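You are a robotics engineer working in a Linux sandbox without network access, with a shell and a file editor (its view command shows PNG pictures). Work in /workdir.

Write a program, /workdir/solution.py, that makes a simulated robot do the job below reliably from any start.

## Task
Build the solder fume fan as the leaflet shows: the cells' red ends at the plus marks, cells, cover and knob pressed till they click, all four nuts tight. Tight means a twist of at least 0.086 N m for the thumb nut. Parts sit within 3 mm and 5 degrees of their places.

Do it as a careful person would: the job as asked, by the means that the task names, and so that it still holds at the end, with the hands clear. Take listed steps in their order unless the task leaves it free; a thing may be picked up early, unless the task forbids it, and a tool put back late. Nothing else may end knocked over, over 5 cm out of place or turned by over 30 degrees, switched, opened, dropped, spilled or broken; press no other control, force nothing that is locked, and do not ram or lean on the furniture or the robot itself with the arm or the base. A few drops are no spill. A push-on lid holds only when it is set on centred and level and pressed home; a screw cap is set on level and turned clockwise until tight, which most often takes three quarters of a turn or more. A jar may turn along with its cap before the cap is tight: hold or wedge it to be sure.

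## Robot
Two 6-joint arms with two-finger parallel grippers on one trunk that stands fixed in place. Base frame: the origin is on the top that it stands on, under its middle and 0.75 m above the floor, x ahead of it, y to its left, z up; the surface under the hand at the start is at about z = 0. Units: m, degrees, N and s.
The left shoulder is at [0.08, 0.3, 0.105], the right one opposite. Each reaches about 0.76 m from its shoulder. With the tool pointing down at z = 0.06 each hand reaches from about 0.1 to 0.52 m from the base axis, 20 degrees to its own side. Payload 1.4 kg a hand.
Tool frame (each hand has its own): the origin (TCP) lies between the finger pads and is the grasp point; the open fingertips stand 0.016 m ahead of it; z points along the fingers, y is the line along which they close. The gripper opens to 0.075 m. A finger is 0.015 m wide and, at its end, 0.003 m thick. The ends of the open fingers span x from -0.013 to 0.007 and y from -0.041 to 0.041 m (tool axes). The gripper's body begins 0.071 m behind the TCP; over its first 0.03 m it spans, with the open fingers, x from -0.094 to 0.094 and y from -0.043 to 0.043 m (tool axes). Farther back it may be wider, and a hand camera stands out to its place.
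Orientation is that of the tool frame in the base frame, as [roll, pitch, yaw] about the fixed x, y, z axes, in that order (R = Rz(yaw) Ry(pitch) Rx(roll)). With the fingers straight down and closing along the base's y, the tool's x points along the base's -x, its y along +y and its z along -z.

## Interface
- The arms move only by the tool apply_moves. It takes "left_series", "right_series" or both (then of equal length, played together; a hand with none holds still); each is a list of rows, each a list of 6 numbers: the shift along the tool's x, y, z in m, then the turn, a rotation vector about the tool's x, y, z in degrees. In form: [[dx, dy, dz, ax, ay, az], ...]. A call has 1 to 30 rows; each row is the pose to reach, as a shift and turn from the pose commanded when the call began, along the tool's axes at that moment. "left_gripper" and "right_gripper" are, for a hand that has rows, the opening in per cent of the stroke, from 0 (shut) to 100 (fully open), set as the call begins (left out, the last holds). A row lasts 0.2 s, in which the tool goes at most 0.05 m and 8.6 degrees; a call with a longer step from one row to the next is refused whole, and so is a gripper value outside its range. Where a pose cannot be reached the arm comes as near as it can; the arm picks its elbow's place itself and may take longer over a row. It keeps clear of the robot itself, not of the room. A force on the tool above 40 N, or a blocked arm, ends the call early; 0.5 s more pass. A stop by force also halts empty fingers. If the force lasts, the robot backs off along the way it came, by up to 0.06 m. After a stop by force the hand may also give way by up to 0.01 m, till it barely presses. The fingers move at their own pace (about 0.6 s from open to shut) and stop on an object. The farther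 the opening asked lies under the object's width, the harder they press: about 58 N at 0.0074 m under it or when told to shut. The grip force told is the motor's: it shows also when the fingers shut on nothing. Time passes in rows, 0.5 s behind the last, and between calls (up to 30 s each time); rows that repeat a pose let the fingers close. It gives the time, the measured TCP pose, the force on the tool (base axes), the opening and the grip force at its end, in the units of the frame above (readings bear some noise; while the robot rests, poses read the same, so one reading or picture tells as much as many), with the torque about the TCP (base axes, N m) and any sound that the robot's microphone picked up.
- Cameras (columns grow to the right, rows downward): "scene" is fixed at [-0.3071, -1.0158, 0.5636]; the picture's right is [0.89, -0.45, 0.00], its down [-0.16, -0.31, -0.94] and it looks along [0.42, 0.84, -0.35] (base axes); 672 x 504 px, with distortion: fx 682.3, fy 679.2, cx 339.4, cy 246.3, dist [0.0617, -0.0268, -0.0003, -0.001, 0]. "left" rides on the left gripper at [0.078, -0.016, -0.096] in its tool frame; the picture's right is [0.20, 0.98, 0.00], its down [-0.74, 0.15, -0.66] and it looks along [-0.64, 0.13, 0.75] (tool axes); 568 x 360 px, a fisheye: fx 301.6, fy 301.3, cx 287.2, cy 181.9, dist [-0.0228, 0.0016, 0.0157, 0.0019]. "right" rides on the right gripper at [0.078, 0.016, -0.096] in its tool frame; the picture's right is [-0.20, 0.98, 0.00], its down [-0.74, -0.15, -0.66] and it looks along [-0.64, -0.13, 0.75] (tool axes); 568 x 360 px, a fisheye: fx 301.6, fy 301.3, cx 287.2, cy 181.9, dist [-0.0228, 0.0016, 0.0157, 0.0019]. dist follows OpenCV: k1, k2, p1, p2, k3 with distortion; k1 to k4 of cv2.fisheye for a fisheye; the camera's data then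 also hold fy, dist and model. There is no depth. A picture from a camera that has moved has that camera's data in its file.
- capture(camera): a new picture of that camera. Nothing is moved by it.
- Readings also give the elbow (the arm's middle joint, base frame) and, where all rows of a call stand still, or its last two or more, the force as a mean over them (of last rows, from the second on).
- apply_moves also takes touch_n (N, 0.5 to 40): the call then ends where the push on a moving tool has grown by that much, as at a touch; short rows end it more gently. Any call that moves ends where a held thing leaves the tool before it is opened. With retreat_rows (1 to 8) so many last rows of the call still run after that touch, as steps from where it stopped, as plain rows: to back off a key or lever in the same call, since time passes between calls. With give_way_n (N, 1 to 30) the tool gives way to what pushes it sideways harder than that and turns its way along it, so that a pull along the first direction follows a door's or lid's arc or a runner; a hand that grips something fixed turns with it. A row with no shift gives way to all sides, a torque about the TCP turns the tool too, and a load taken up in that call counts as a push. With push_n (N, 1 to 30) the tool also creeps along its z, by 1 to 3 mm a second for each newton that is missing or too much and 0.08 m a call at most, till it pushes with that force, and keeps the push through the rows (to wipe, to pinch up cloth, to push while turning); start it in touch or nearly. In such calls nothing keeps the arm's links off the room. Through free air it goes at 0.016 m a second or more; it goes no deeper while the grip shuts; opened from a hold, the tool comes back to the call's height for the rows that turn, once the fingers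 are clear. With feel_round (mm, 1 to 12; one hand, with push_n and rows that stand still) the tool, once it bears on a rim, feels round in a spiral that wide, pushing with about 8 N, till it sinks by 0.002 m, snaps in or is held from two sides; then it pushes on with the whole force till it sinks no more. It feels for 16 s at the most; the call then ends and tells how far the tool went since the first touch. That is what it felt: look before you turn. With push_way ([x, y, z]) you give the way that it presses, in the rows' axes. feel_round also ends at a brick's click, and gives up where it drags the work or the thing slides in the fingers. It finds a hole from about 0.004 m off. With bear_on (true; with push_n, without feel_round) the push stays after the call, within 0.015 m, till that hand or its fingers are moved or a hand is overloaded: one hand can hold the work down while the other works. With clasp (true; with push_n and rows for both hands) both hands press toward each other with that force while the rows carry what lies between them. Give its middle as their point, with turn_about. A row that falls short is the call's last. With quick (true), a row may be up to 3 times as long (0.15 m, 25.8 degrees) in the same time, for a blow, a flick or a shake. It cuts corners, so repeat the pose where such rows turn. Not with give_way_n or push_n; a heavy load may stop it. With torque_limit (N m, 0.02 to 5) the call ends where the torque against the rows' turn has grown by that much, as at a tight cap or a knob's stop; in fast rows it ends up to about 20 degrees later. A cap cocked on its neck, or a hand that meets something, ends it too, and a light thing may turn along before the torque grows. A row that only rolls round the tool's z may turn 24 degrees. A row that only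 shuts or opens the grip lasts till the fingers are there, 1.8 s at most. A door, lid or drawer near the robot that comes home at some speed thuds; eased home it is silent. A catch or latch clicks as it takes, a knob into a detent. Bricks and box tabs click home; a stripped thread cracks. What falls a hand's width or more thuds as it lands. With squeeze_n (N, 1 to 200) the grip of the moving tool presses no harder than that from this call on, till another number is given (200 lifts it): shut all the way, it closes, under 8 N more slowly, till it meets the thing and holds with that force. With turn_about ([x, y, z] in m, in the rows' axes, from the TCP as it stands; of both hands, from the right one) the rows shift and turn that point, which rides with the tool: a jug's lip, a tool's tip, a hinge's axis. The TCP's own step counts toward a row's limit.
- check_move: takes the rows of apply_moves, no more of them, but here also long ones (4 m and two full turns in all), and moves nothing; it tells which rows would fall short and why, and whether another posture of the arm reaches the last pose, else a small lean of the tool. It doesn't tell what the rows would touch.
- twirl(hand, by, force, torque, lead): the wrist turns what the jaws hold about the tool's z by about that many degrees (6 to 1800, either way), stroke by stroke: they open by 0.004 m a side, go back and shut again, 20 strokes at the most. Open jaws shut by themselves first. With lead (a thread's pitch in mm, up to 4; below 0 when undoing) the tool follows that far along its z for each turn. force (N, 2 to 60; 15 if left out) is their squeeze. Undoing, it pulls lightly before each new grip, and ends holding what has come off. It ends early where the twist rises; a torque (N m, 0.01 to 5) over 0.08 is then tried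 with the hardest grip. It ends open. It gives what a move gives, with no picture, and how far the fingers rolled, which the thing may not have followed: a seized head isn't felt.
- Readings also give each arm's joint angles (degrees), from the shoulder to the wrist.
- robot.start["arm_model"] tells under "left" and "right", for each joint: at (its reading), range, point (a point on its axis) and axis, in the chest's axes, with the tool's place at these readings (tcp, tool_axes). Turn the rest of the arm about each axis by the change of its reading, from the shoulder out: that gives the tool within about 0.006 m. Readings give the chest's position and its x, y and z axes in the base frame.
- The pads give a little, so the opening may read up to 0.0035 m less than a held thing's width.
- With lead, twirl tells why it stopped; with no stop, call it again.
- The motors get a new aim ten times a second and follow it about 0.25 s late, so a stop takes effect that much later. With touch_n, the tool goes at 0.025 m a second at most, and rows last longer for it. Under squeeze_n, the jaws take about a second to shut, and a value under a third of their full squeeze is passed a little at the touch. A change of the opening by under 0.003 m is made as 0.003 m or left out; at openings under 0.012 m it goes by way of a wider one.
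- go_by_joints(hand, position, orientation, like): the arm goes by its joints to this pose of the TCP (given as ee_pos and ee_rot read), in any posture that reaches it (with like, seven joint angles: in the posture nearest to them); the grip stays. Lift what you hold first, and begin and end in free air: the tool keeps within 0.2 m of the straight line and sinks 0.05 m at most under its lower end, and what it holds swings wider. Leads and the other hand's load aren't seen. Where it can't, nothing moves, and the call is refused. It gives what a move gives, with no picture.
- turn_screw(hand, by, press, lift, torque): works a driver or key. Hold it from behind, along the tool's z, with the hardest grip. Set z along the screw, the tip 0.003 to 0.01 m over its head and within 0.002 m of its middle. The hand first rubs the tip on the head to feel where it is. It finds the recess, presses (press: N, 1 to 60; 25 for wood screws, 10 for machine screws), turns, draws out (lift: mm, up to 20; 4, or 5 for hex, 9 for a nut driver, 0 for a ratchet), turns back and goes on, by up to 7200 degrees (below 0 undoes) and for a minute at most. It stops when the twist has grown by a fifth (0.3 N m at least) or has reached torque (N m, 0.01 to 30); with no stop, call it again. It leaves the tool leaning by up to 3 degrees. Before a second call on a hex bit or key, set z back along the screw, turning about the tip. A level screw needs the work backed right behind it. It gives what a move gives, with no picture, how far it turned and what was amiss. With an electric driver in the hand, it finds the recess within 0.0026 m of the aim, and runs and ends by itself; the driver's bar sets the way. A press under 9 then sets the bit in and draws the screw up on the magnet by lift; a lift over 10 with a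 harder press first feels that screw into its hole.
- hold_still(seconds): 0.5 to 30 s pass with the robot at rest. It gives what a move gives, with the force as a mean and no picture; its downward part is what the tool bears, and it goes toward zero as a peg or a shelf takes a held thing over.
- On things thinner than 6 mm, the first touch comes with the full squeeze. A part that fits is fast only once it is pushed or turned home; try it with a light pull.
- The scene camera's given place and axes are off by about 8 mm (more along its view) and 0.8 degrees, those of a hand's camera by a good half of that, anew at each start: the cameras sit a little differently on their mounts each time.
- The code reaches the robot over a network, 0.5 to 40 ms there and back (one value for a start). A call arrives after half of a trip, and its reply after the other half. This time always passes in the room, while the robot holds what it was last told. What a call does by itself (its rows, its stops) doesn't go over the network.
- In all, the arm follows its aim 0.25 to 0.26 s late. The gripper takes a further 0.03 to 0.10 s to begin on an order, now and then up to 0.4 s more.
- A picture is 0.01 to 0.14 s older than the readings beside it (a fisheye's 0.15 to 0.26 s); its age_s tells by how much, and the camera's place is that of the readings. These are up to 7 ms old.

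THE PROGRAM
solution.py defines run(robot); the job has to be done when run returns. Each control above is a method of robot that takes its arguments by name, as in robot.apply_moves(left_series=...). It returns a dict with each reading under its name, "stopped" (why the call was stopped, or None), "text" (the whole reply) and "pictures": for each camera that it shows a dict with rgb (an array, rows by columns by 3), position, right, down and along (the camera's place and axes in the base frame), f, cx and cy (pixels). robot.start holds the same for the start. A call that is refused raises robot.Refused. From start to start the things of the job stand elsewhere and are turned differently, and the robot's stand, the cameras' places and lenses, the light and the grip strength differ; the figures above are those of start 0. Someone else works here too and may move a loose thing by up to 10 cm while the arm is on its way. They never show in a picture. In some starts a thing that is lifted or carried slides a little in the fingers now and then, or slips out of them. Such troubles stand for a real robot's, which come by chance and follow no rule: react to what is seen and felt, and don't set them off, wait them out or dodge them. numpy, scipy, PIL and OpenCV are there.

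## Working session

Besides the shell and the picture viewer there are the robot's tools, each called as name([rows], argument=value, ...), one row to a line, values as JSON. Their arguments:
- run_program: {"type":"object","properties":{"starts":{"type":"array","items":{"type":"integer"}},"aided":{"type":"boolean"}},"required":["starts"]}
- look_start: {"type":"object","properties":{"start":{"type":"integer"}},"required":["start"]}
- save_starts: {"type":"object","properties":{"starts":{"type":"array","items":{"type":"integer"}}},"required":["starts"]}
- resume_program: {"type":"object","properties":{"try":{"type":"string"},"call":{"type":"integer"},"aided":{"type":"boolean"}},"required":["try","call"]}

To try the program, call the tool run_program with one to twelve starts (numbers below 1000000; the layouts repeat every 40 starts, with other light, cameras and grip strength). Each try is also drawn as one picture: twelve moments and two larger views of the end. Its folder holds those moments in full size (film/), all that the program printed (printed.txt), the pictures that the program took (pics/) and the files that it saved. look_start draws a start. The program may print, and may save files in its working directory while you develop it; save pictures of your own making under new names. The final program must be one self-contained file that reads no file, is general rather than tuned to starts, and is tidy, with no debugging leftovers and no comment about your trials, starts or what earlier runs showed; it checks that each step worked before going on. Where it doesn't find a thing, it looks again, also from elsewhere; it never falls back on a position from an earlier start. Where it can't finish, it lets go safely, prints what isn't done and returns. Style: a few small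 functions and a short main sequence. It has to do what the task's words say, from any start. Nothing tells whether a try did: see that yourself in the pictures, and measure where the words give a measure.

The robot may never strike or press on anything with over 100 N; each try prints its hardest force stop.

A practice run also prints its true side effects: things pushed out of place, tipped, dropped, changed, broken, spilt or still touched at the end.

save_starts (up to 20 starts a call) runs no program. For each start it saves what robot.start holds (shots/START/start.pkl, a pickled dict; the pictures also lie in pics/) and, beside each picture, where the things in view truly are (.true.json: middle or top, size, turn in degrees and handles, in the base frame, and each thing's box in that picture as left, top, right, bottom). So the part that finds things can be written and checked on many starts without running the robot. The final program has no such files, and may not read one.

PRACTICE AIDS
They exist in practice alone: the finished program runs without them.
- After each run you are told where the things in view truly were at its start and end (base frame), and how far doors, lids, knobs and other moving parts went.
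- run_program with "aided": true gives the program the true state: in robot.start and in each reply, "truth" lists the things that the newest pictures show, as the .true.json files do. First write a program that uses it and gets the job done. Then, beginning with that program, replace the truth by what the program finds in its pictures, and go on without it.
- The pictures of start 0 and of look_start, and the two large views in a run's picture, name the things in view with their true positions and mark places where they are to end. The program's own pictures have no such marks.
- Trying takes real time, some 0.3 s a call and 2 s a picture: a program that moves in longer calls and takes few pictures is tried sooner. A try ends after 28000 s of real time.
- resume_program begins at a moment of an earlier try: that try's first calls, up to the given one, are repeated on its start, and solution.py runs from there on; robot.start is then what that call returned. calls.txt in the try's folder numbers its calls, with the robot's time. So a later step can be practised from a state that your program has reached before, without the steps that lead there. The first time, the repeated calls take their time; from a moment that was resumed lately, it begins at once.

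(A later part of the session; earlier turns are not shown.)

```bash
cd /workdir; cat src/a_geom.py src/b_shapes.py
```

```text
"""Builds the solder fume fan with two soft arms and their hand cameras.

The readings of the arms are degrees off, so each picture is matched with shape
models of the fingers and the parts. One Kalman filter keeps the errors of both
arms and the places of all parts, and every move is made in true coordinates.
Lengths are in metres and angles in degrees; the shape models are in millimetres.
"""
import contextlib
import copy
import functools
import itertools

import cv2
import numpy as np
from scipy.linalg import block_diag
from scipy.spatial import ConvexHull
from scipy.spatial.transform import Rotation

MM = 1e-3
UP = np.array([0.0, 0.0, 1.0])


class Setback(Exception):
    """A step did not work; it may be tried again, at a cost in patience."""
    cost = 1


class OutOfReach(Setback):
    """A hand did not get to a pose."""
    cost = 0.5


class Fruitless(Setback):
    """A long effort, like a search of the whole table, came to nothing."""
    cost = 4


# ---------------------------------------------------------------- poses

def turn(axis, degrees):
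    """Rotation about the x, y or z axis (0, 1, 2)."""
    c, s = np.cos(np.radians(degrees)), np.sin(np.radians(degrees))
    i, j = (axis + 1) % 3, (axis + 2) % 3
    R = np.eye(3)
    R[i, i], R[i, j], R[j, i], R[j, j] = c, -s, s, c
    return R


def pose(place=(0, 0, 0), R=np.eye(3)):
    T = np.eye(4)
    T[:3, :3], T[:3, 3] = R, place
    return T


def flat_pose(place, yaw=0.0):
    return pose(place, turn(2, yaw))


def yaw_of(T):
    return np.degrees(np.arctan2(T[1, 0], T[0, 0]))


def tilt_of(T):
    return np.degrees(np.arccos(np.clip(T[2, 2], -1, 1)))


def inverse(T):
    return pose(-T[:3, 3] @ T[:3, :3], T[:3, :3].T)


def act(T, points):
    return points @ T[:3, :3].T + T[:3, 3]


def nudged(T, twist):
    """T shifted by twist[:3] and turned about its own origin by twist[3:] (radians)."""
    return pose(T[:3, 3] + twist[:3], cv2.Rodrigues(np.array(twist[3:], float))[0] @ T[:3, :3])


def twist_between(A, B):
    """The twist that nudges A to B."""
    return np.r_[B[:3, 3] - A[:3, 3], Rotation.from_matrix(B[:3, :3] @ A[:3, :3].T).as_rotvec()]


def raised(T, height):
    return pose(T[:3, 3] + height * UP, T[:3, :3])


def backed(T, height):
    """A tool pose drawn back along the fingers till it is so much higher."""
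    return pose(T[:3, 3] + height / T[2, 2] * T[:3, 2], T[:3, :3])


def spread(*sigmas):
    """Variances of a twist from its deviations: three in mm, three in degrees."""
    return np.r_[np.array(sigmas[:3]) * MM, np.radians(sigmas[3:])] ** 2


def pointing_down(place, heading, lean=0.0):
    """Tool pose whose camera looks toward the heading; the fingers lean that way too."""
    return pose(place, turn(2, heading) @ turn(1, 180 - lean))


# ---------------------------------------------------------------- arm geometry
# Both arms use the same six angles here: pan, shoulder, elbow, wrist, side tilt, roll.

LOWEST = np.array([-140, -88, 32, -88, -88, -118.0])
HIGHEST = np.array([140, 118, 175, 88, 88, 118.0])
UPPER_ARM, FOREARM, WRIST = 0.264, np.array([0.245, 0, 0.06]), 0.074
WRIST_TO_TCP = np.array([0.044, 0, 0.1663])
FLIP = np.diag([-1.0, 1.0, -1.0])


def arm_chain(q):
    """Places and axes of the joints, and the tool pose, from the top of the arm's pillar."""
    R = turn(2, q[0])
    places, axes = [np.zeros(3), R[:, 0] * 0.02], [UP, R[:, 1]]
    for angle, link in ((q[1], UPPER_ARM * UP), (q[2] - 90, FOREARM), (q[3] - 90, -WRIST * UP)):
        R = R @ turn(1, angle)
        places.append(places[-1] + R @ link)
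        axes.append(R[:, 1])
    axes[-1] = R[:, 0]
    R = R @ turn(0, q[4]) @ turn(2, q[5]) @ FLIP
    return np.array(places + places[-1:]), np.array(axes + [-R[:, 2]]), pose(places[-1] + R @ WRIST_TO_TCP, R)


def arm_angles(T):
    """Joint angles for a tool pose, seen from the top of the pillar; nan if it is too far."""
    w = T[:3, 3] - T[:3, :3] @ WRIST_TO_TCP
    pan = np.degrees(np.arctan2(w[1], w[0]))
    M = turn(2, -pan) @ T[:3, :3]
    lean = np.arctan2(M[0, 2], -M[2, 2])
    r, h = np.hypot(w[0], w[1]) - 0.02 - WRIST * np.sin(lean), w[2] + WRIST * np.cos(lean)
    a, b, d = UPPER_ARM, np.linalg.norm(FOREARM), np.hypot(r, h)
    if not abs(a - b) < d < a + b:
        return np.full(6, np.nan)
    shoulder = np.degrees(np.arctan2(r, h) - np.arccos((a * a + d * d - b * b) / (2 * a * d)))
    elbow = 180 + np.degrees(np.arctan2(FOREARM[2], FOREARM[0]) - np.arccos((a * a + b * b - d * d) / (2 * a * b)))
    M = turn(1, np.degrees(lean)) @ M
    side = np.degrees(np.arcsin(np.clip(M[1, 2], -1, 1)))
    return np.array([pan, shoulder, elbow, 180 - np.degrees(lean) - shoulder - elbow, side,
                     yaw_of(turn(0, -side) @ M @ FLIP)])


def gravity_torques(q):
    places, axes, tool = arm_chain(q)
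    centres = np.r_[(places[1:4] + places[2:5]) / 2, [places[4], places[4] + 0.07 * tool[:3, 2]]]
    weights = 9.81 * np.array([1.2, 0.9, 0.45, 0.4, 0.7])
    levers = np.array([weights[j - 1:] @ (centres[j - 1:] - places[j]) for j in range(1, 5)])
    return levers[:, 0] * axes[1:5, 1] - levers[:, 1] * axes[1:5, 0]


# ---------------------------------------------------------------- shapes

COLOURS = {  # logarithms, against the table top: brightness, red over green, yellow over blue
    'table': (0, 0, 0), 'slab': (-.55, -.06, -.15), 'slot': (-1.1, -.03, -.1), 'steel': (-.55, 0, 0),
    'black': (-1.35, 0, 0), 'finger': (-1.5, 0, 0), 'white': (.17, 0, 0), 'hole': (-2, np.nan, np.nan),
    'red': (-.68, .85, .5), 'green': (-.55, -.62, .08), 'teal': (-.6, -.74, -.41), 'blue': (-.68, -.42, -.74),
    'orange': (-.48, .64, .92), 'foam': (-1.35, 0, 0), 'brass': (-.45, .22, .85), 'glint': (.3, .02, .2),
    'yellow': (-.22, .19, 1.15)}
BOLD, PLAIN, FINE, VAGUE = 99, 5, 2, 0  # from how many mm away a piece's edges are sought


class Solid:
    """A convex piece of a model: its planes, and sample points along its edges."""

    def __init__(self, corners, colour, reach=BOLD):
        corners = np.asarray(corners, float)
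        hull = ConvexHull(corners)
        planes, face = np.unique(hull.equations.round(5) + 0.0, axis=0, return_inverse=True)
        self.colour, self.reach = colour, reach
        self.normals, self.offsets = planes[:, :3], -planes[:, 3] * MM
        self.centre = (corners.min(0) + corners.max(0)) / 2 * MM
        self.radius = np.linalg.norm(corners * MM - self.centre, axis=1).max()
        self.painted = np.ptp(corners, axis=0).min() < 0.5
        samples = []
        for i, k in itertools.product(range(len(hull.simplices)), range(3)):
            f, g = face[i], face[hull.neighbors[i, k]]
            a, b = corners[np.delete(hull.simplices[i], k)] * MM
            length = np.linalg.norm(b - a)
            if f < g and length > 0.3 * MM:
                n = int(np.ceil(length / (3 * MM)))
                samples += [[*(a + (b - a) * (u + 0.5) / n), *((b - a) / n), f, g] for u in range(n)]
        samples = np.array(samples)
        self.points, self.steps, self.faces = samples[:, :3], samples[:, 3:6], samples[:, 6:].astype(int)
        self.crease = (self.normals[self.faces].prod(1).sum(1) < 0.55) & (not self.painted and colour != 'foam')

    def outline(self, eye):
        """Which samples lie on edges that show from there."""
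        facing = (self.normals @ eye > self.offsets)[self.faces]
        return (facing[:, 0] != facing[:, 1]) | (facing.all(1) & self.crease)

    def hit(self, eye, rays):
        """Distance along each ray (inf for a miss) and the face that it meets."""
        slope = rays @ self.normals.T + 1e-12
        t = (self.offsets - self.normals @ eye) / slope
        entry = np.where(slope < 0, t, -1.0)
        near = entry.max(1)
        return np.where((near > 0) & (near <= np.where(slope > 0, t, 9).min(1)), near, np.inf), entry.argmax(1)

    def distance(self, points):
        return (points @ self.normals.T - self.offsets).max(1)


def block(width, depth, low, high, colour, at=(0, 0), corner=0.0, reach=BOLD):
    arc = np.radians(np.arange(0, 91, 22.5))
    ring = [(at[0] + sx * (width / 2 - corner + corner * np.cos(a)), at[1] + sy * (depth / 2 - corner + corner * np.sin(a)))
            for sx in (-1, 1) for sy in (-1, 1) for a in arc]
    return Solid([(*p, z) for p in set(ring) for z in (low, high)], colour, reach)


def lathe(profile, colour, at=(0, 0), lying=False, reach=BOLD):
    """A round piece from (diameter, height) pairs; a lying one has its axis along x."""
    n = 24 if profile[0][0] > 5 else 12
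    angles = np.arange(n) * 2 * np.pi / n
    scale = 0.5 * (1 + 3.3 / n ** 2)
    corners = np.array([(at[0] + d * scale * np.cos(a), at[1] + d * scale * np.sin(a), z) for d, z in profile for a in angles])
    return Solid(corners[:, [2, 0, 1]] if lying else corners, colour, reach)


def spot(diameter, height, colour, at=(0, 0), reach=FINE):
    return lathe([(diameter, height), (diameter, height + 0.02)], colour, at, reach=reach)


def patch(width, depth, height, colour, at=(0, 0), corner=0.0, reach=BOLD):
    return block(width, depth, height, height + 0.02, colour, at, corner, reach)


SLAB_TOP, FLOOR_TOP, ROD_TOP, SHAFT_TOP = 16.0, 18.0, 73.0, 27.6
STACK, HOLDER, SHAFT = np.array([42.0, 8.0]), np.array([-40.2, 8.0]), np.array([4.0, -34.0])
HOLES = np.array([(25, 25), (-25, 25), (-25, -25), (25, -25)], float)
BAYS = np.array([(0, 15.2), (0, -15.2)])
PILLARS = np.array([(60, 300), (60, -300)])
KEEP_OUT = [block(72, 200, 0, 54, 'black', at) for at in PILLARS]  # over each plate; a hand cannot go in there


def base_solids():
    solids = [block(162, 92, 0, SLAB_TOP - 0.3, 'slab', corner=7),
              block(70.7, 53, SLAB_TOP, FLOOR_TOP, 'black', HOLDER, reach=VAGUE),
              lathe([(9.6, SLAB_TOP), (9.6, 18)], 'steel', SHAFT, reach=VAGUE),
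              lathe([(5, 18), (5, SHAFT_TOP)], 'steel', SHAFT, reach=VAGUE)]
    solids += [patch(37.8, 3, SLAB_TOP, 'slot', STACK + (0, 6 * k), 1.4, FINE) for k in range(-3, 4)]
    solids += [lathe([(3.6, SLAB_TOP), (3.6, ROD_TOP - 1.2), (2, ROD_TOP)], 'steel', STACK + h) for h in HOLES]
    solids += [block(1.2, 53, FLOOR_TOP, 31.4, 'black', HOLDER + (x, 0)) for x in (-34.6, 34.6)]
    for bay in HOLDER + BAYS:
        solids += [patch(12.9, 12.9, FLOOR_TOP + 0.05, 'red', bay + (24.1, 0)),
                   patch(8, 3.7, FLOOR_TOP + 0.05, 'white', bay + (-24, 3.2))]
        solids += [block(7, 1.2, FLOOR_TOP, 29, 'black', bay + (x, y), reach=VAGUE) for x in (-23, 23) for y in (-10, 10)]
    return solids


def trunk_solids():
    """The robot's own foot and pole, and the pillars of its arms on their plates."""
    ring = [(18 * np.cos(a), 18 * np.sin(a), 0) for a in np.arange(12) * np.pi / 6]
    return [lathe([(100, 0), (100, 45)], 'steel'), lathe([(80, 45), (70, 75), (50, 105)], 'black', reach=VAGUE),
            Solid(np.r_[np.add(ring, (5, 0, 100)), np.add(ring, (-75, 0, 320))], 'black', VAGUE),
            *(lathe([(66, 0), (66, 170)], 'black', at, reach=VAGUE) for at in PILLARS),
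            *(block(70, 200, 0, 2, 'black', at, reach=VAGUE) for at in PILLARS)]


def case_solids():
    """The arcade stick case that shares the table. Its top looks like the table, so it is told by its holes."""
    holes = [(24, (44, y)) for y in (37, 73)] + [(30, (x - row, y)) for x, y in ((0, 0), (6, 36), (6, 73), (-6, 109)) for row in (0, 38)]
    return [block(160, 240, 0, 50, 'steel', (-15, 92), 10, VAGUE), lathe([(9, 50), (9, 84)], 'steel', (-19, 168), reach=VAGUE),
            *(spot(diameter, 50.05, 'hole', at, VAGUE) for diameter, at in holes)]


def corner_holes(height):
    return [spot(4.2, height + 0.05, 'hole', h, PLAIN) for h in HOLES]


SOLIDS = {
    'base': base_solids(),
    'trunk': trunk_solids(),
    'case': case_solids(),
    'cell': [lathe([(18, -32.5), (18, 20.5)], 'green', lying=True), lathe([(18, 20.5), (18, 32.5)], 'red', lying=True)],
    'cover': [block(76, 58, 0, 24, 'teal', corner=3)],
    'knob': [lathe([(16.5, 0), (16.5, 15)], 'yellow')],
    'spacer': [lathe([(12.8, 0.4), (12.8, 8.6)], 'blue'), spot(4.2, 9, 'hole')],
    'fan': [block(60, 60, 0, 25, 'black', corner=3), spot(19.3, 25.05, 'white', reach=BOLD)] + corner_holes(25),
    'frame': [block(60, 9.75, 0, 12, 'orange', (0, y), 3) for y in (-25.1, 25.1)] + corner_holes(12)
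    + [block(9.75, 54, 0, 12, 'orange', (x, 0)) for x in (-25.1, 25.1)] + [block(41, 41, 0, 2, 'black', reach=VAGUE)],
    'filter': [block(39, 39, 0.4, 9, 'foam', corner=1.5)],
    'guard': [block(60, 60, 0, 5, 'white', corner=3)] + corner_holes(5)
    + [spot(d, 5.05 + k * 0.03, ('slot', 'white')[k % 2]) for k, d in enumerate((45, 40.4, 35.6, 31, 26.2, 21.6, 16.8, 12.2))]
    + [patch(46, 2.4, 5.35, 'white', reach=VAGUE), patch(2.4, 46, 5.35, 'white', reach=VAGUE)],
    'nut': [lathe([(16.9, 3.2), (16.9, 11.6)], 'brass'), lathe([(12.5, 0), (12.5, 3.2)], 'brass', reach=VAGUE),
            spot(3.8, 12, 'hole')]}


FINGER_TIP = 16.0
FINGER_RINGS = [  # corners of a finger's cross sections, from its tip up
    [(6.5, -0.35, 14.7), (6.5, 2.9, 14.7), (-6, 0, 14.9), (-6, 3.2, 14.9)],
    [(6.4, 0.86, -9.8), (5.9, 7.42, -9.8), (-26.7, 0.45, -9.6), (-26.7, 6, -9.6)],
    [(6.3, 2.34, -39.7), (6.3, 19.23, -39.7), (-55.4, 2.87, -39.4), (-55.4, 16, -39.4)],
    [(8, 2.4, -51), (8, 26, -51), (-95, 3, -51), (-95, 26, -51)],
    [(8, 2.4, -72), (8, 28, -72), (-95, 3, -72), (-95, 28, -72)]]
FINGERS = {side: [Solid(np.array(FINGER_RINGS[k] + FINGER_RINGS[k + 1]) * (1, side, 1), 'finger', BOLD if k < 2 else VAGUE) for k in range(4)]
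           for side in (1, -1)}
PALM = block(102, 90, -110, -60, 'finger', (-43, 0), reach=VAGUE)


def hand_pieces(T, gap):
    return [(solid, T @ pose((0, side * gap / 2, 0))) for side in FINGERS for solid in FINGERS[side]] + [(PALM, T)]
```

```bash
cd /workdir; cat src/c_view.py src/d_belief.py
```

```text
# ---------------------------------------------------------------- pictures

CONTRAST = np.array([[.33, .34, .33], [1, -1, 0], [.5, .5, -1]])
GAMMA = 1.6


class View:
    """A hand camera's picture, with the arm's readings at that moment."""

    def __init__(self, picture, tool):
        self.tool, self.readings, self.gap = tool, (tool.q, tool.play, tool.gap), tool.gap
        self.rgb = cv2.GaussianBlur(picture['rgb'].astype(np.float32), (0, 0), 0.5)
        self.focus = np.array([picture['f'], picture['fy']])
        self.middle = np.array([picture['cx'], picture['cy']])
        self.bend = np.r_[np.array(picture['dist'][:4], float)[::-1], 1]
        self.size = np.array(self.rgb.shape[1::-1])
        self.T = tool.camera.T

    def colours(self):
        """Each pixel's colour against the table's, and whether the hand leaves it free."""
        coarse = np.stack(np.meshgrid(np.arange(2, self.size[0], 4), np.arange(2, self.size[1], 4)), -1)
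        rays = self.rays(coarse.reshape(-1, 2))
        free = np.isinf(cast(hand_pieces(self.T @ inverse(self.tool.camera.local), self.gap), self.T[:3, 3], rays)[0])
        near = self.rgb[2::4, 2::4].reshape(-1, 3)[free & (rays[:, 2] < -0.5)]
        low, high = np.percentile(near.sum(1), (50, 85))
        white = np.median(near[(near.sum(1) >= low) & (near.sum(1) <= high)], axis=0)
        free = cv2.resize(cv2.erode(free.reshape(coarse.shape[:2]).astype(np.float32), np.ones((3, 3))), tuple(self.size))
        return np.dstack([np.log((self.rgb + 4) / (white + 4)) @ CONTRAST.T, free]).astype(np.float32)

    def pixels(self, points):
        p = (points - self.T[:3, 3]) @ self.T[:3, :3]
        r = np.hypot(p[..., 0], p[..., 1]) + 1e-12
        angle = np.arctan2(r, p[..., 2])
        return p[..., :2] * (angle * np.polyval(self.bend, angle ** 2) / r)[..., None] * self.focus + self.middle

    def rays(self, pixels):
        m = (pixels - self.middle) / self.focus
        r = angle = np.hypot(m[..., 0], m[..., 1]) + 1e-12
        for _ in range(4):
            angle = r / np.polyval(self.bend, angle ** 2)
        return np.concatenate([m * (np.sin(angle) / r)[..., None], np.cos(angle)[..., None]], -1) @ self.T[:3, :3].T

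    def shades_at(self, points):
        """Colours at a grid of points in the room, and how well each is seen."""
        seen = cv2.remap(self.colours, self.pixels(points).astype(np.float32), None, cv2.INTER_LINEAR)
        return seen[..., :3], seen[..., 3] * np.minimum((0.25 / np.linalg.norm(points - self.T[:3, 3], axis=-1)) ** 4, 1.5)

    def inside(self, pixels, border=5):
        return ((pixels > border) & (pixels < self.size - 1 - border)).all(-1)


def cast(pieces, eye, rays):
    """For each ray the distance to the nearest (solid, pose) piece, its number and its shading."""
    depth, which, shade = np.full(len(rays), np.inf), np.full(len(rays), -1), np.ones(len(rays))
    for k, (solid, T) in enumerate(pieces):
        to_centre = act(T, solid.centre) - eye
        far = np.linalg.norm(to_centre)
        near = np.flatnonzero(rays @ to_centre > (np.sqrt(far ** 2 - solid.radius ** 2) if far > solid.radius else -far))
        if len(near):
            t, face = solid.hit((eye - T[:3, 3]) @ T[:3, :3], rays[near] @ T[:3, :3])
            first = t < depth[near]
            near = near[first]
            depth[near], which[near] = t[first], k
            shade[near] = 0.55 + 0.45 * np.clip(solid.normals[face[first]] @ T[2, :3], 0, 1)
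    return depth, which, shade


class Edges:
    """The edges of some pieces as they should show in a view, and where they are found."""

    def __init__(self, view, pieces, wanted):
        eye = view.T[:3, 3]
        rows = [np.zeros((0, 7))]
        for k in np.flatnonzero(wanted):
            solid, T = pieces[k]
            shown = solid.outline((eye - T[:3, 3]) @ T[:3, :3])
            rows.append(np.c_[act(T, solid.points[shown]), solid.steps[shown] @ T[:3, :3].T, np.full(shown.sum(), k)])
        rows = np.concatenate(rows)
        rows = rows[view.inside(view.pixels(rows[:, :3]))]
        self.points, self.piece = rows[:, :3], rows[:, 6].astype(int)
        self.limit = np.array([solid.reach for solid, _ in pieces])[self.piece] * MM
        self.limit = np.maximum(self.limit * view.focus[0] / np.linalg.norm(self.points - eye, axis=1), 2.6)
        self.pixels = view.pixels(self.points)
        along = view.pixels(self.points + rows[:, 3:6]) - self.pixels
        length = np.linalg.norm(along, axis=1) + 1e-9
        self.share = np.minimum(length / 3, 1)
        self.normal = along[:, ::-1] * [-1, 1] / length[:, None]
        rays = np.concatenate([view.rays(self.pixels + side * self.normal) for side in (0, -1, 1)])
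        depth, which, shade = (a.reshape(3, -1) for a in cast(pieces, eye, rays))
        colours = np.array([COLOURS[solid.colour] for solid, _ in pieces] + [COLOURS['table']])[which]
        colours[..., 0] += np.log(shade)
        shiny = np.array([solid.colour == 'brass' for solid, _ in pieces] + [False])[which] & (shade > 0.97)
        colours = np.stack([colours, np.where(shiny[..., None], COLOURS['glint'], colours)], 2)
        self.step = np.nan_to_num(colours[2] - colours[1])
        self.keep((depth[0] > np.linalg.norm(self.points - eye, axis=1) - 0.6 * MM)
                  & (np.linalg.norm(self.step[:, 0], axis=1) > 0.2) & (self.share > 0.1))

    def keep(self, chosen):
        for name, value in vars(self).items():
            setattr(self, name, value[chosen])

    def search(self, view, reach):
        """Looks up to reach pixels across each edge for the expected step in colour."""
        k = np.arange(-reach.max() - 2, reach.max() + 2.1, 0.5)
        grid = (self.pixels[:, None, None] + k[:, None, None] * self.normal[:, None, None]
                + np.array([-1.2, 0, 1.2])[:, None] * (self.normal[:, ::-1] * [1, -1])[:, None, None])
        grid = grid.astype(np.float32).reshape(len(grid), -1, 2)
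        profile = cv2.remap(view.rgb, grid, None, cv2.INTER_LINEAR, borderMode=cv2.BORDER_REPLICATE)
        profile, k = profile.reshape(len(grid), -1, 3, 3).mean(2), k[2:-2]
        steps = np.log((profile[:, 4:] + 6) / (profile[:, :-4] + 6)) @ CONTRAST.T
        size = np.linalg.norm(self.step, axis=2, keepdims=True) + 1e-9
        score = self.step / size @ steps.swapaxes(1, 2)
        off_colour = np.sqrt(np.maximum((steps ** 2).sum(2)[:, None] - score ** 2, 0))
        score = np.minimum(score - 0.3 * off_colour, 0.6 * size + 0.2 * score).max(1)
        best = np.arange(len(grid)), (score * np.exp(-0.5 * (k / reach[:, None]) ** 2) * (abs(k) <= reach[:, None])).argmax(1)
        slope = profile[:, 4:] ** GAMMA - profile[:, :-4] ** GAMMA
        slope = np.maximum((slope * slope[best][:, None]).sum(2), 0)
        slope = (slope / (slope[best][:, None] + 1e-9)) ** 2
        self.offset = k[best[1]]
        for _ in range(3):
            weight = slope * np.exp(-0.5 * ((k - self.offset[:, None]) / 1.2) ** 2) + 1e-9
            self.offset = (weight @ k) / weight.sum(1)
        self.strength = np.clip((score[best] - 0.05) / 0.15, 0, 1)

    def gradient(self, view):
        """Pixels that each edge moves along its normal, per metre along each axis."""
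        return np.stack([((view.pixels(self.points + 1e-5 * e) - self.pixels) * self.normal).sum(1) for e in np.eye(3)], 1) / 1e-5


# ---------------------------------------------------------------- what is known

def lying(shift, yaw, height=0.15):
    """Variances for a thing that lies flat."""
    return spread(shift, shift, height, 0.15, 0.15, yaw)


def pushed(shift, yaw):
    """Variances for a thing that may have been pushed along."""
    return spread(shift, shift, 0, 0, 0, yaw)


class Belief:
    """One Gaussian over the errors of both arms and the places of all things."""

    def __init__(self):
        self.x, self.P = np.zeros(0), np.zeros((0, 0))

    def add(self, mean, variances):
        self.x, self.P = np.r_[self.x, mean], block_diag(self.P, np.diag(variances))
        return slice(len(self.x) - len(mean), len(self.x))

    def saved(self):
        return self.x.copy(), self.P.copy()

    def loosen(self, block, variances, keep=1.0):
        self.x[block] *= keep
        self.P[block] *= keep
        self.P[:, block] *= keep
        self.P[block, block] += variances if variances.ndim == 2 else np.diag(variances)

    def weigh(self, J, weights, residuals):
        """The step and the covariance that some measurements lead to."""
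        P = np.linalg.solve(np.eye(len(self.x)) + self.P @ (J.T * weights @ J), self.P)
        return P @ (J.T @ (weights * residuals)), (P + P.T) / 2


class Frame:
    """An uncertain pose, which rides on a parent frame or stands in the room."""

    def __init__(self, belief, parent=None, anchor=np.eye(4), variances=np.zeros(6)):
        self.belief, self.block = belief, belief.add(np.zeros(6), variances)
        self.parent, self.anchor = parent, anchor

    def put(self, parent, anchor, variances):
        self.parent, self.anchor = parent, anchor
        self.belief.loosen(self.block, variances, keep=0)

    @property
    def local(self):
        return nudged(self.anchor, self.belief.x[self.block])

    @property
    def T(self):
        return self.parent.T @ self.local if self.parent else self.local

    def jacobian(self):
        """How the frame's twist in the room follows from the belief's state."""
        J, R = np.zeros((6, len(self.belief.x))), np.eye(3)
        if self.parent:
            J, T = self.parent.jacobian(), self.parent.T
            R = T[:3, :3]
            J[:3] += np.cross(J[3:].T, R @ self.local[:3, 3]).T
        J[:, self.block] += block_diag(R, R)
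        return J


class Thing(Frame):
    def __init__(self, belief, kind):
        super().__init__(belief)
        self.kind, self.known = kind, False
        self.searches, self.peephole = 0, None  # a part that is hard to find is taken from the side where it showed

    def put(self, parent, anchor, variances):
        super().put(parent, anchor, variances)
        self.known = True

    def loosen(self, variances):
        self.belief.loosen(self.block, variances)

    def pieces(self):
        T = self.T
        return [(solid, T) for solid in SOLIDS[self.kind]]

    def mistaken(self, view):
        """A patch of a larger blue thing can pass for a spacer; a nut and the knob look alike but for the nut's hole."""
        if self.kind == 'spacer':
            ring = np.array([[turn(2, angle) @ (13.5, 0, 5) for angle in range(0, 360, 6)]])
            return (likeness(view.shades_at(act(self.T, ring * MM))[0], 'blue') > 0.4).mean() > 0.16
        if self.kind in ('nut', 'knob'):
            top = np.stack(np.meshgrid(np.arange(-4, 4.1, 0.5), np.arange(-4, 4.1, 0.5), 13.5 if self.kind == 'knob' else 12), -1)
            brightness = view.shades_at(act(self.T, top[:, :, 0] * MM))[0][..., 0]
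            return (np.median(brightness) - brightness.min() > 0.2) != (self.kind == 'nut')
        return False


class Tool:
    """The true pose of a hand: the read joint angles and a model of their errors."""
    ERRORS = np.array(  # mean and deviation: offsets, gains, sag per N m, play of the first joint
        [(0, 1.5), (0, 1.2), (0, 1.2), (0, 3), (0, 1.8), (0, 3.5)]
        + [(0.1, 0.15), (0, 0.15), (0.14, 0.15), (0.2, 0.25), (-0.42, 0.15), (0, 0.1)]
        + [(0.05, 0.02), (0.09, 0.04), (0.97, 0.15), (0.68, 0.1), (-0.12, 0.03)])
    SLACK = spread(0.4, 0.4, 0.4, 0.1, 0.1, 0.1)

    def __init__(self, belief, pillar, mount):
        self.belief, self.pillar = belief, pillar
        self.errors = belief.add(self.ERRORS[:, 0], self.ERRORS[:, 1] ** 2)
        self.foot = Frame(belief, None, pose(pillar, turn(1, -0.8)), spread(12, 8, 8, 0.5, 0.6, 0.1))
        self.slack = belief.add(np.zeros(6), self.SLACK)
        self.camera = Frame(belief, self, mount, spread(4.5, 3, 4.5, 0.3, 0.3, 0.3))
        self.q, self.play, self.gap, self.seen_at, self.memo = np.zeros(6), 0.0, 0.075, None, (None,)

    def terms(self, q):
        return np.c_[np.eye(6), np.diag((q - (0, 25, 80, 75, 0, 0)) / 50),
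                     np.diag(np.r_[0, gravity_torques(q), 0])[:, 1:5], np.eye(6)[0] * self.play]

    def chain(self):
        key = (self.q.tobytes(), self.play, self.belief.x[self.errors].tobytes())
        if key != self.memo[0]:
            terms = self.terms(self.q)
            self.memo = key, terms, *arm_chain(self.q + terms @ self.belief.x[self.errors])
        return self.memo[1:]

    @property
    def T(self):
        return nudged(self.foot.T @ self.chain()[-1], self.belief.x[self.slack])

    def jacobian(self):
        terms, places, axes, T = self.chain()
        J, R = self.foot.jacobian(), self.foot.T[:3, :3]
        J[:3] += np.cross(J[3:].T, R @ T[:3, 3]).T
        J[:, self.errors] = np.radians(np.r_[R @ np.cross(axes, T[:3, 3] - places).T, R @ axes.T]) @ terms
        J[:, self.slack] = np.eye(6)
        return J

    def pose_at(self, q):
        """The true pose at other readings."""
        T = arm_chain(q + self.terms(q) @ self.belief.x[self.errors])[-1]
        return nudged(self.foot.T @ T, self.belief.x[self.slack])

    def angles_for(self, T):
        """The readings at which the hand truly has this pose."""
        q = true = arm_angles(inverse(self.foot.T) @ nudged(T, -self.belief.x[self.slack]))
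        for _ in range(2):
            q = true - self.terms(q) @ self.belief.x[self.errors]
        return q

    def room(self, q):
        """Degrees left to the nearest joint stop. The wrist's comes nearer as the elbow straightens."""
        wrist = 72 + q[2] / 3 - q[3] - self.belief.x[self.errors][3]
        return np.nan_to_num(np.r_[q - LOWEST, HIGHEST - q, wrist].min(), nan=-99)

    def arrive(self, q, play, gap):
        """Takes new readings over; the unmodelled slack fades with the way gone."""
        keep = np.exp(-np.abs(q - self.q).sum() / 60)
        self.belief.loosen(self.slack, self.SLACK * (1 - keep ** 2), keep)
        self.q, self.play, self.gap = q, play, gap

    def pieces(self):
        return hand_pieces(self.T, self.gap)


def edge_terms(view, owners, wanted):
    """The edges that should show of the wanted owners, their owners' numbers and their Jacobian."""
    view.T = view.tool.camera.T
    pieces = [(k, piece) for k, owner in enumerate(owners) for piece in owner.pieces()]
    edges = Edges(view, [piece for _, piece in pieces], [owners[k] in wanted and piece[0].reach for k, piece in pieces])
    owner = np.array([k for k, _ in pieces])[edges.piece]
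    gradient = edges.gradient(view)

    def moved_by(frame, chosen):
        return np.c_[gradient[chosen], np.cross(edges.points[chosen] - frame.T[:3, 3], gradient[chosen])] @ frame.jacobian()

    J = -moved_by(view.tool.camera, owner >= 0)
    for k in set(owner):
        J[owner == k] += moved_by(owners[k], owner == k)
    return edges, owner, J


def fit_view(belief, view, things, wanted, widest):
    """Fits the wanted things to a picture. Gives the new covariance and, for each, how well and how much it shows."""
    owners = [view.tool] + [thing for thing in things if thing.known]
    prior, P, narrow = belief.x.copy(), belief.P, 1.0
    for _ in range(14):
        edges, owner, J = edge_terms(view, owners, [view.tool] + wanted)
        doubt = np.minimum(2.5 * np.sqrt(np.abs(J @ belief.P * J).sum(1)), widest)
        reach = np.maximum(doubt * narrow, 2)
        edges.search(view, reach)
        noise = np.maximum(reach / 3, 0.8)
        weights = edges.share * edges.strength * (reach < edges.limit) / (noise ** 2 + 2 * edges.offset ** 2)
        step, P = belief.weigh(J, weights, edges.offset + J @ (belief.x - prior))
        moved = np.abs(J @ (prior + step - belief.x)).max()
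        belief.x, narrow = prior + step, narrow * 0.68
        if narrow * doubt.max() < 1.2 and moved < 0.5:
            break
    found = edges.share * edges.strength * (np.abs(edges.offset) < 1.3)
    shown = {o: edges.share[owner == k].sum() for k, o in enumerate(owners)}
    return P, {o: (found[owner == k].sum() / (shown[o] + 1e-6), shown[o]) for k, o in enumerate(owners)}


def observe(belief, view, things, wanted, widest=30, least=0.5):
    """Takes a picture into the belief. Gives the wanted things that showed where they should."""
    tool = view.tool
    now = tool.q, tool.play, tool.gap
    tool.arrive(*view.readings)
    prior = belief.x.copy()
    while True:
        P, scores = fit_view(belief, view, things, wanted, widest)
        good = [thing for thing in wanted if scores[thing][0] > least]
        if all(thing in good or scores[thing][1] < 1 for thing in wanted):
            break
        belief.x, wanted = prior.copy(), good
    belief.P, view.T, view.scores = P, tool.camera.T, scores
    tool.arrive(*now)
    return good
```

```bash
cd /workdir; cat src/e_arm.py src/f_find.py
```

```text
# ---------------------------------------------------------------- moving an arm

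TRAVEL_HEIGHT = 0.135
ROW_SHIFT, ROW_TURN = 0.035, 7.5
STIFFNESS = np.array([80, 80, 80, 9, 9, 9])  # of the joints, N m per radian


def read_pose(reply, side):
    return pose(reply[side + '_ee_pos'], Rotation.from_euler('xyz', reply[side + '_ee_rot'], degrees=True).as_matrix())


def eased_steps(length):
    """Shares of a way that is so many full rows long, with a soft start and end."""
    n = int(np.ceil(length + 2 * min(1, length + 0.01)))
    speed = np.minimum(np.minimum(np.arange(n) + 1, n - np.arange(n)), 3)
    shares = np.cumsum(speed) / speed.sum()
    return shares if speed.max() / speed.sum() * length <= 1.05 else eased_steps(length + 0.5)


def rows_apart(A, B, shift=ROW_SHIFT):
    twist = twist_between(A, B)
    return max(np.linalg.norm(twist[:3]) / shift, np.degrees(np.linalg.norm(twist[3:])) / ROW_TURN)


class Arm:
    """Moves a hand to true poses."""

    def __init__(self, robot, side, belief):
        self.robot, self.side, self.sign = robot, side, 1 if side == 'left' else -1
        self.pillar = pose((0.06, 0.3 * self.sign, 0.105))
        mount = Rotation.from_euler('xyz', (-41.04, 0, 90 - 11.7 * self.sign), degrees=True).as_matrix()
        self.tool = Tool(belief, self.pillar[:3, 3], pose((0.0782, -0.0163 * self.sign, -0.0958), mount))
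        self.sounds, self.parked, self.was_stopped = '', False, False
        self.take_readings(robot.start)
        self.aim = self.tool.q

    def take_readings(self, reply):
        q = arm_angles(inverse(self.pillar) @ read_pose(reply, self.side))
        self.tool.arrive(q, np.clip(self.tool.play + (q[0] - self.tool.q[0]) / 0.12, -1, 1), reply[self.side + '_finger_gap'])
        self.squeeze = reply[self.side + '_grasp_force']
        self.sounds += str(reply.get('heard') or '')

    def send(self, aims, gap=None, **options):
        """Plays one set of joint aims a row. Tells whether a torque limit ended it."""
        self.parked = False
        if gap is not None:
            options[self.side + '_gripper'] = float(np.clip(gap / 0.075 * 100, 0, 100))
        for first in range(0, len(aims), 30):
            start, rows, rolled = inverse(arm_chain(self.aim)[-1]), [], np.zeros(3)
            for aim in aims[first:first + 30]:
                twist = twist_between(np.eye(4), start @ arm_chain(aim)[-1])
                if twist[3:] @ rolled < -2:
                    twist[3:] *= 1 - 2 * np.pi / np.linalg.norm(twist[3:])
                rolled = twist[3:]
                rows.append([*map(float, twist[:3]), *map(float, np.degrees(rolled))])
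            try:
                reply = self.robot.apply_moves(**{self.side + '_series': rows}, **options)
            except self.robot.Refused as refusal:
                raise Setback(f'a move was refused ({refusal})') from None
            self.take_readings(reply)
            ended = reply['stopped'] or next((key for key in reply if 'reach' in key), None)
            self.aim = self.tool.q if ended else aim
            self.was_stopped |= bool(ended)
            if ended and 'torque_limit' in options and 'torque' in ended:
                return True
            if ended:
                raise (Setback if reply['stopped'] else OutOfReach)(f'the {self.side} hand was stopped ({ended})')
        return False

    def eased(self, T):
        """T, or the nearest pose that the arm reaches by leaning the hand outward and sinking."""
        out = np.degrees(np.arctan2(*(T - self.pillar)[1::-1, 3]))
        for k in range(40):
            E = pose(T[:3, 3] - max(k - 12, 0) * 3 * MM * UP, turn(2, out) @ turn(1, -2 * min(k, 12)) @ turn(2, -out) @ T[:3, :3])
            if self.tool.room(self.tool.angles_for(E)) > 1.5:
                return E
        raise OutOfReach('a pose is out of reach')

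    def glide(self, *poses, shift=ROW_SHIFT, rest=2, **options):
        """Goes along straight lines through some poses."""
        path, start = [], self.tool.pose_at(self.aim)
        for T in poses:
            twist = twist_between(start, T)
            path += [self.tool.angles_for(nudged(start, twist * share)) for share in eased_steps(rows_apart(start, T, shift))]
            start = T
        if np.isnan(path).any():
            raise OutOfReach('a pose is out of reach')
        self.send(list(np.clip(path + path[-1:] * rest, LOWEST + 0.3, HIGHEST - 0.3)), **options)

    def swing(self, stations, **options):
        """Goes through joint space, by way of some sets of readings."""
        fine = joint_path([self.aim] + list(stations))
        poses = [arm_chain(q)[-1] for q in fine]
        way = np.cumsum([0] + [rows_apart(A, B) + 1e-6 for A, B in zip(poses, poses[1:])])
        path = list(np.array([np.interp(eased_steps(way[-1]) * way[-1], way, column) for column in fine.T]).T)
        self.send(path + path[-1:] * 2, **options)

    def settle(self):
        """In free air: takes a lasting distance between hand and aim, as a stop may leave it, out of the aim."""
        if self.was_stopped and rows_apart(arm_chain(self.aim)[-1], arm_chain(self.tool.q)[-1], 0.015) > 0.2:
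            self.aim = self.tool.q
        self.was_stopped = False

    def lag(self):
        """The twist by which the hand trails its aim."""
        return twist_between(self.tool.T, self.tool.pose_at(self.aim))

    def bear_down(self, T, point, force):
        """Aims so that the soft joints keep the pose T while the hand presses down on a point of its frame."""
        q = self.tool.angles_for(T)
        places, axes, tool = arm_chain(q)
        aim = q - np.degrees(force * np.cross(axes, act(tool, point) - places)[:, 2] / STIFFNESS)
        self.swing([np.clip(aim, LOWEST + 0.3, HIGHEST - 0.3)])

    def grip(self, gap, rows=4):
        """Moves the fingers. A soft part that rebounds from them ends a call early, so it is repeated."""
        aims = [self.aim] * rows
        for _ in range(3):
            with contextlib.suppress(Setback):
                return self.send(aims, gap)

    def clasps(self):
        return self.squeeze > 2 and self.tool.gap > 3 * MM

    def view(self):
        return View(self.robot.capture(camera=self.side)['pictures'][self.side], self.tool)


def joint_path(corners):
    return np.concatenate([corners[:1]] + [np.linspace(a, b, 12)[1:] for a, b in zip(corners, corners[1:])])


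# ---------------------------------------------------------------- finding things

FIELD = np.array([(-0.12, -0.44), (0.58, 0.44)])
SYMMETRY = {'base': 360, 'case': 360, 'cell': 360, 'cover': 180, 'fan': 90, 'frame': 90, 'filter': 90, 'guard': 90,
            'knob': 0, 'spacer': 0, 'nut': 0}
SOUGHT = {  # grid size, height of the plane searched over the part's origin, colours that tell it, weight of its dark marks
    'base': (3, 17, ('slab', 'black', 'red'), 0), 'cover': (2, 14, ('teal',), 0), 'fan': (2, 24, ('black', 'white'), 0),
    'frame': (2, 11, ('orange',), 0), 'guard': (1, 5, ('white',), 0.8), 'cell': (2, 3, ('green', 'red'), 0),
    'filter': (2, 6, ('foam',), 0), 'nut': (1, 12, ('brass',), 0.5), 'knob': (2, 11, ('yellow',), 0),
    'spacer': (2, 6, ('blue',), 0), 'case': (3, 50, ('steel',), 1)}
SHADING = {  # how much darker and brighter than its usual value a colour may show
    'white': (0.45, 0.25), 'table': (0.7, 0.25), 'black': (2, 0.25), 'foam': (2, 0.55), 'slab': (0.45, 0.25)}


def field_grid(cell, height):
    x, y = np.meshgrid(*(np.arange(low, high, cell) for low, high in FIELD.T), indexing='ij')
    return np.stack([x, y, np.full_like(x, height)], -1)


def darkness(brightness):
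    return cv2.GaussianBlur(brightness, (0, 0), 2.5) - brightness


def likeness(shades, colour):
    if colour == 'mark':
        return np.clip(darkness(shades[..., 0]) / 0.15, -1, 1)
    brighter, hue = shades[..., 0] - COLOURS[colour][0], np.array(COLOURS[colour][1:], np.float32)
    down, up = SHADING.get(colour, (1, 0.25))
    depth = np.linalg.norm(hue)
    along = hue / depth if depth else np.array([1, 0], np.float32)
    off = shades[..., 1:] - hue
    misfit = ((brighter - np.clip(brighter, -down, up)) / 0.2) ** 2
    misfit += (off @ along / (0.06 + 0.3 * depth)) ** 2 + (off @ (along[::-1] * (1, -1)) / (0.09 + 0.07 * depth)) ** 2
    return np.exp(-0.5 * misfit)


def chart(views, grid, colours):
    """How much each place of the grid looks like each colour."""
    sums, seen = dict.fromkeys(colours, 0), 1e-6
    for view in views:
        shades, weight = view.shades_at(grid)
        seen = seen + weight
        for colour in colours:
            sums[colour] = sums[colour] + weight * likeness(shades, colour)
    return {colour: (total / (seen + 0.03)).astype(np.float32) for colour, total in sums.items()}


@functools.cache
def stencils(kind):
    """Weights over a part seen from above, for each of its telling colours."""
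    solids, (cell, _, colours, marks) = SOLIDS[kind], SOUGHT[kind]
    cell *= MM
    n = int((max(np.linalg.norm(solid.points[:, :2], axis=1).max() for solid in solids) + 10 * MM) / cell)
    along = (np.arange(3 * (2 * n + 1)) - 3 * n - 1) * cell / 3
    rays = np.stack([*np.meshgrid(along, along, indexing='ij'), np.full((len(along),) * 2, -5.0)], -1)
    rays /= np.linalg.norm(rays, axis=-1, keepdims=True)
    which = cast([(solid, np.eye(4)) for solid in solids], 5 * UP, rays.reshape(-1, 3))[1].reshape(rays.shape[:2])
    shown = np.array([solid.colour for solid in solids] + ['table'])[which]
    away = cv2.distanceTransform((which < 0).astype(np.uint8), cv2.DIST_L2, 3) * cell / 3
    *masks, rim, marked = (cv2.resize(mask.astype(np.float32), (2 * n + 1,) * 2, interpolation=cv2.INTER_AREA) for mask in (
        *(shown == colour for colour in colours), (away > 3 * MM) & (away < 10 * MM), np.isin(shown, ('slot', 'hole'))))
    shares = np.array([mask.sum() for mask in masks]) ** 0.25
    shares *= (1 - marks) / shares.sum()
    weights = {colour: mask / mask.sum() * share for colour, mask, share in zip(colours, masks, shares)}
    weights[colours[0]] -= 0.8 * shares[0] * rim / rim.sum()
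    if marks:
        weights['mark'] = -marks * darkness(marked) / np.abs(darkness(marked)).sum()
    return weights


def candidates(kind, views, count, low):
    """The places that look most like this kind of part, as (score, pose)."""
    cell, weights = SOUGHT[kind][0] * MM, stencils(kind)
    grid = field_grid(cell, (low + SOUGHT[kind][1]) * MM)
    looks, n = chart(views, grid, weights), len(weights[SOUGHT[kind][2][0]])
    best, best_yaw = np.full(grid.shape[:2], -1.0), np.zeros(grid.shape[:2])
    for yaw in np.arange(0, max(SYMMETRY[kind], 1), {'base': 6, 'case': 2}.get(kind, 10)):
        spin = cv2.getRotationMatrix2D((n // 2, n // 2), yaw, 1)
        score = sum(cv2.filter2D(looks[c], -1, cv2.warpAffine(weights[c], spin, (n, n))) for c in weights)
        best_yaw[score > best], best = yaw, np.maximum(score, best)
    found = []
    for _ in range(count):
        i = np.unravel_index(best.argmax(), best.shape)
        found.append((best[i], flat_pose((*grid[i][:2], low * MM), best_yaw[i])))
        best[np.linalg.norm(grid - grid[i], axis=-1) < max(0.3 * n * cell, 12 * MM)] = -1
    return found
```

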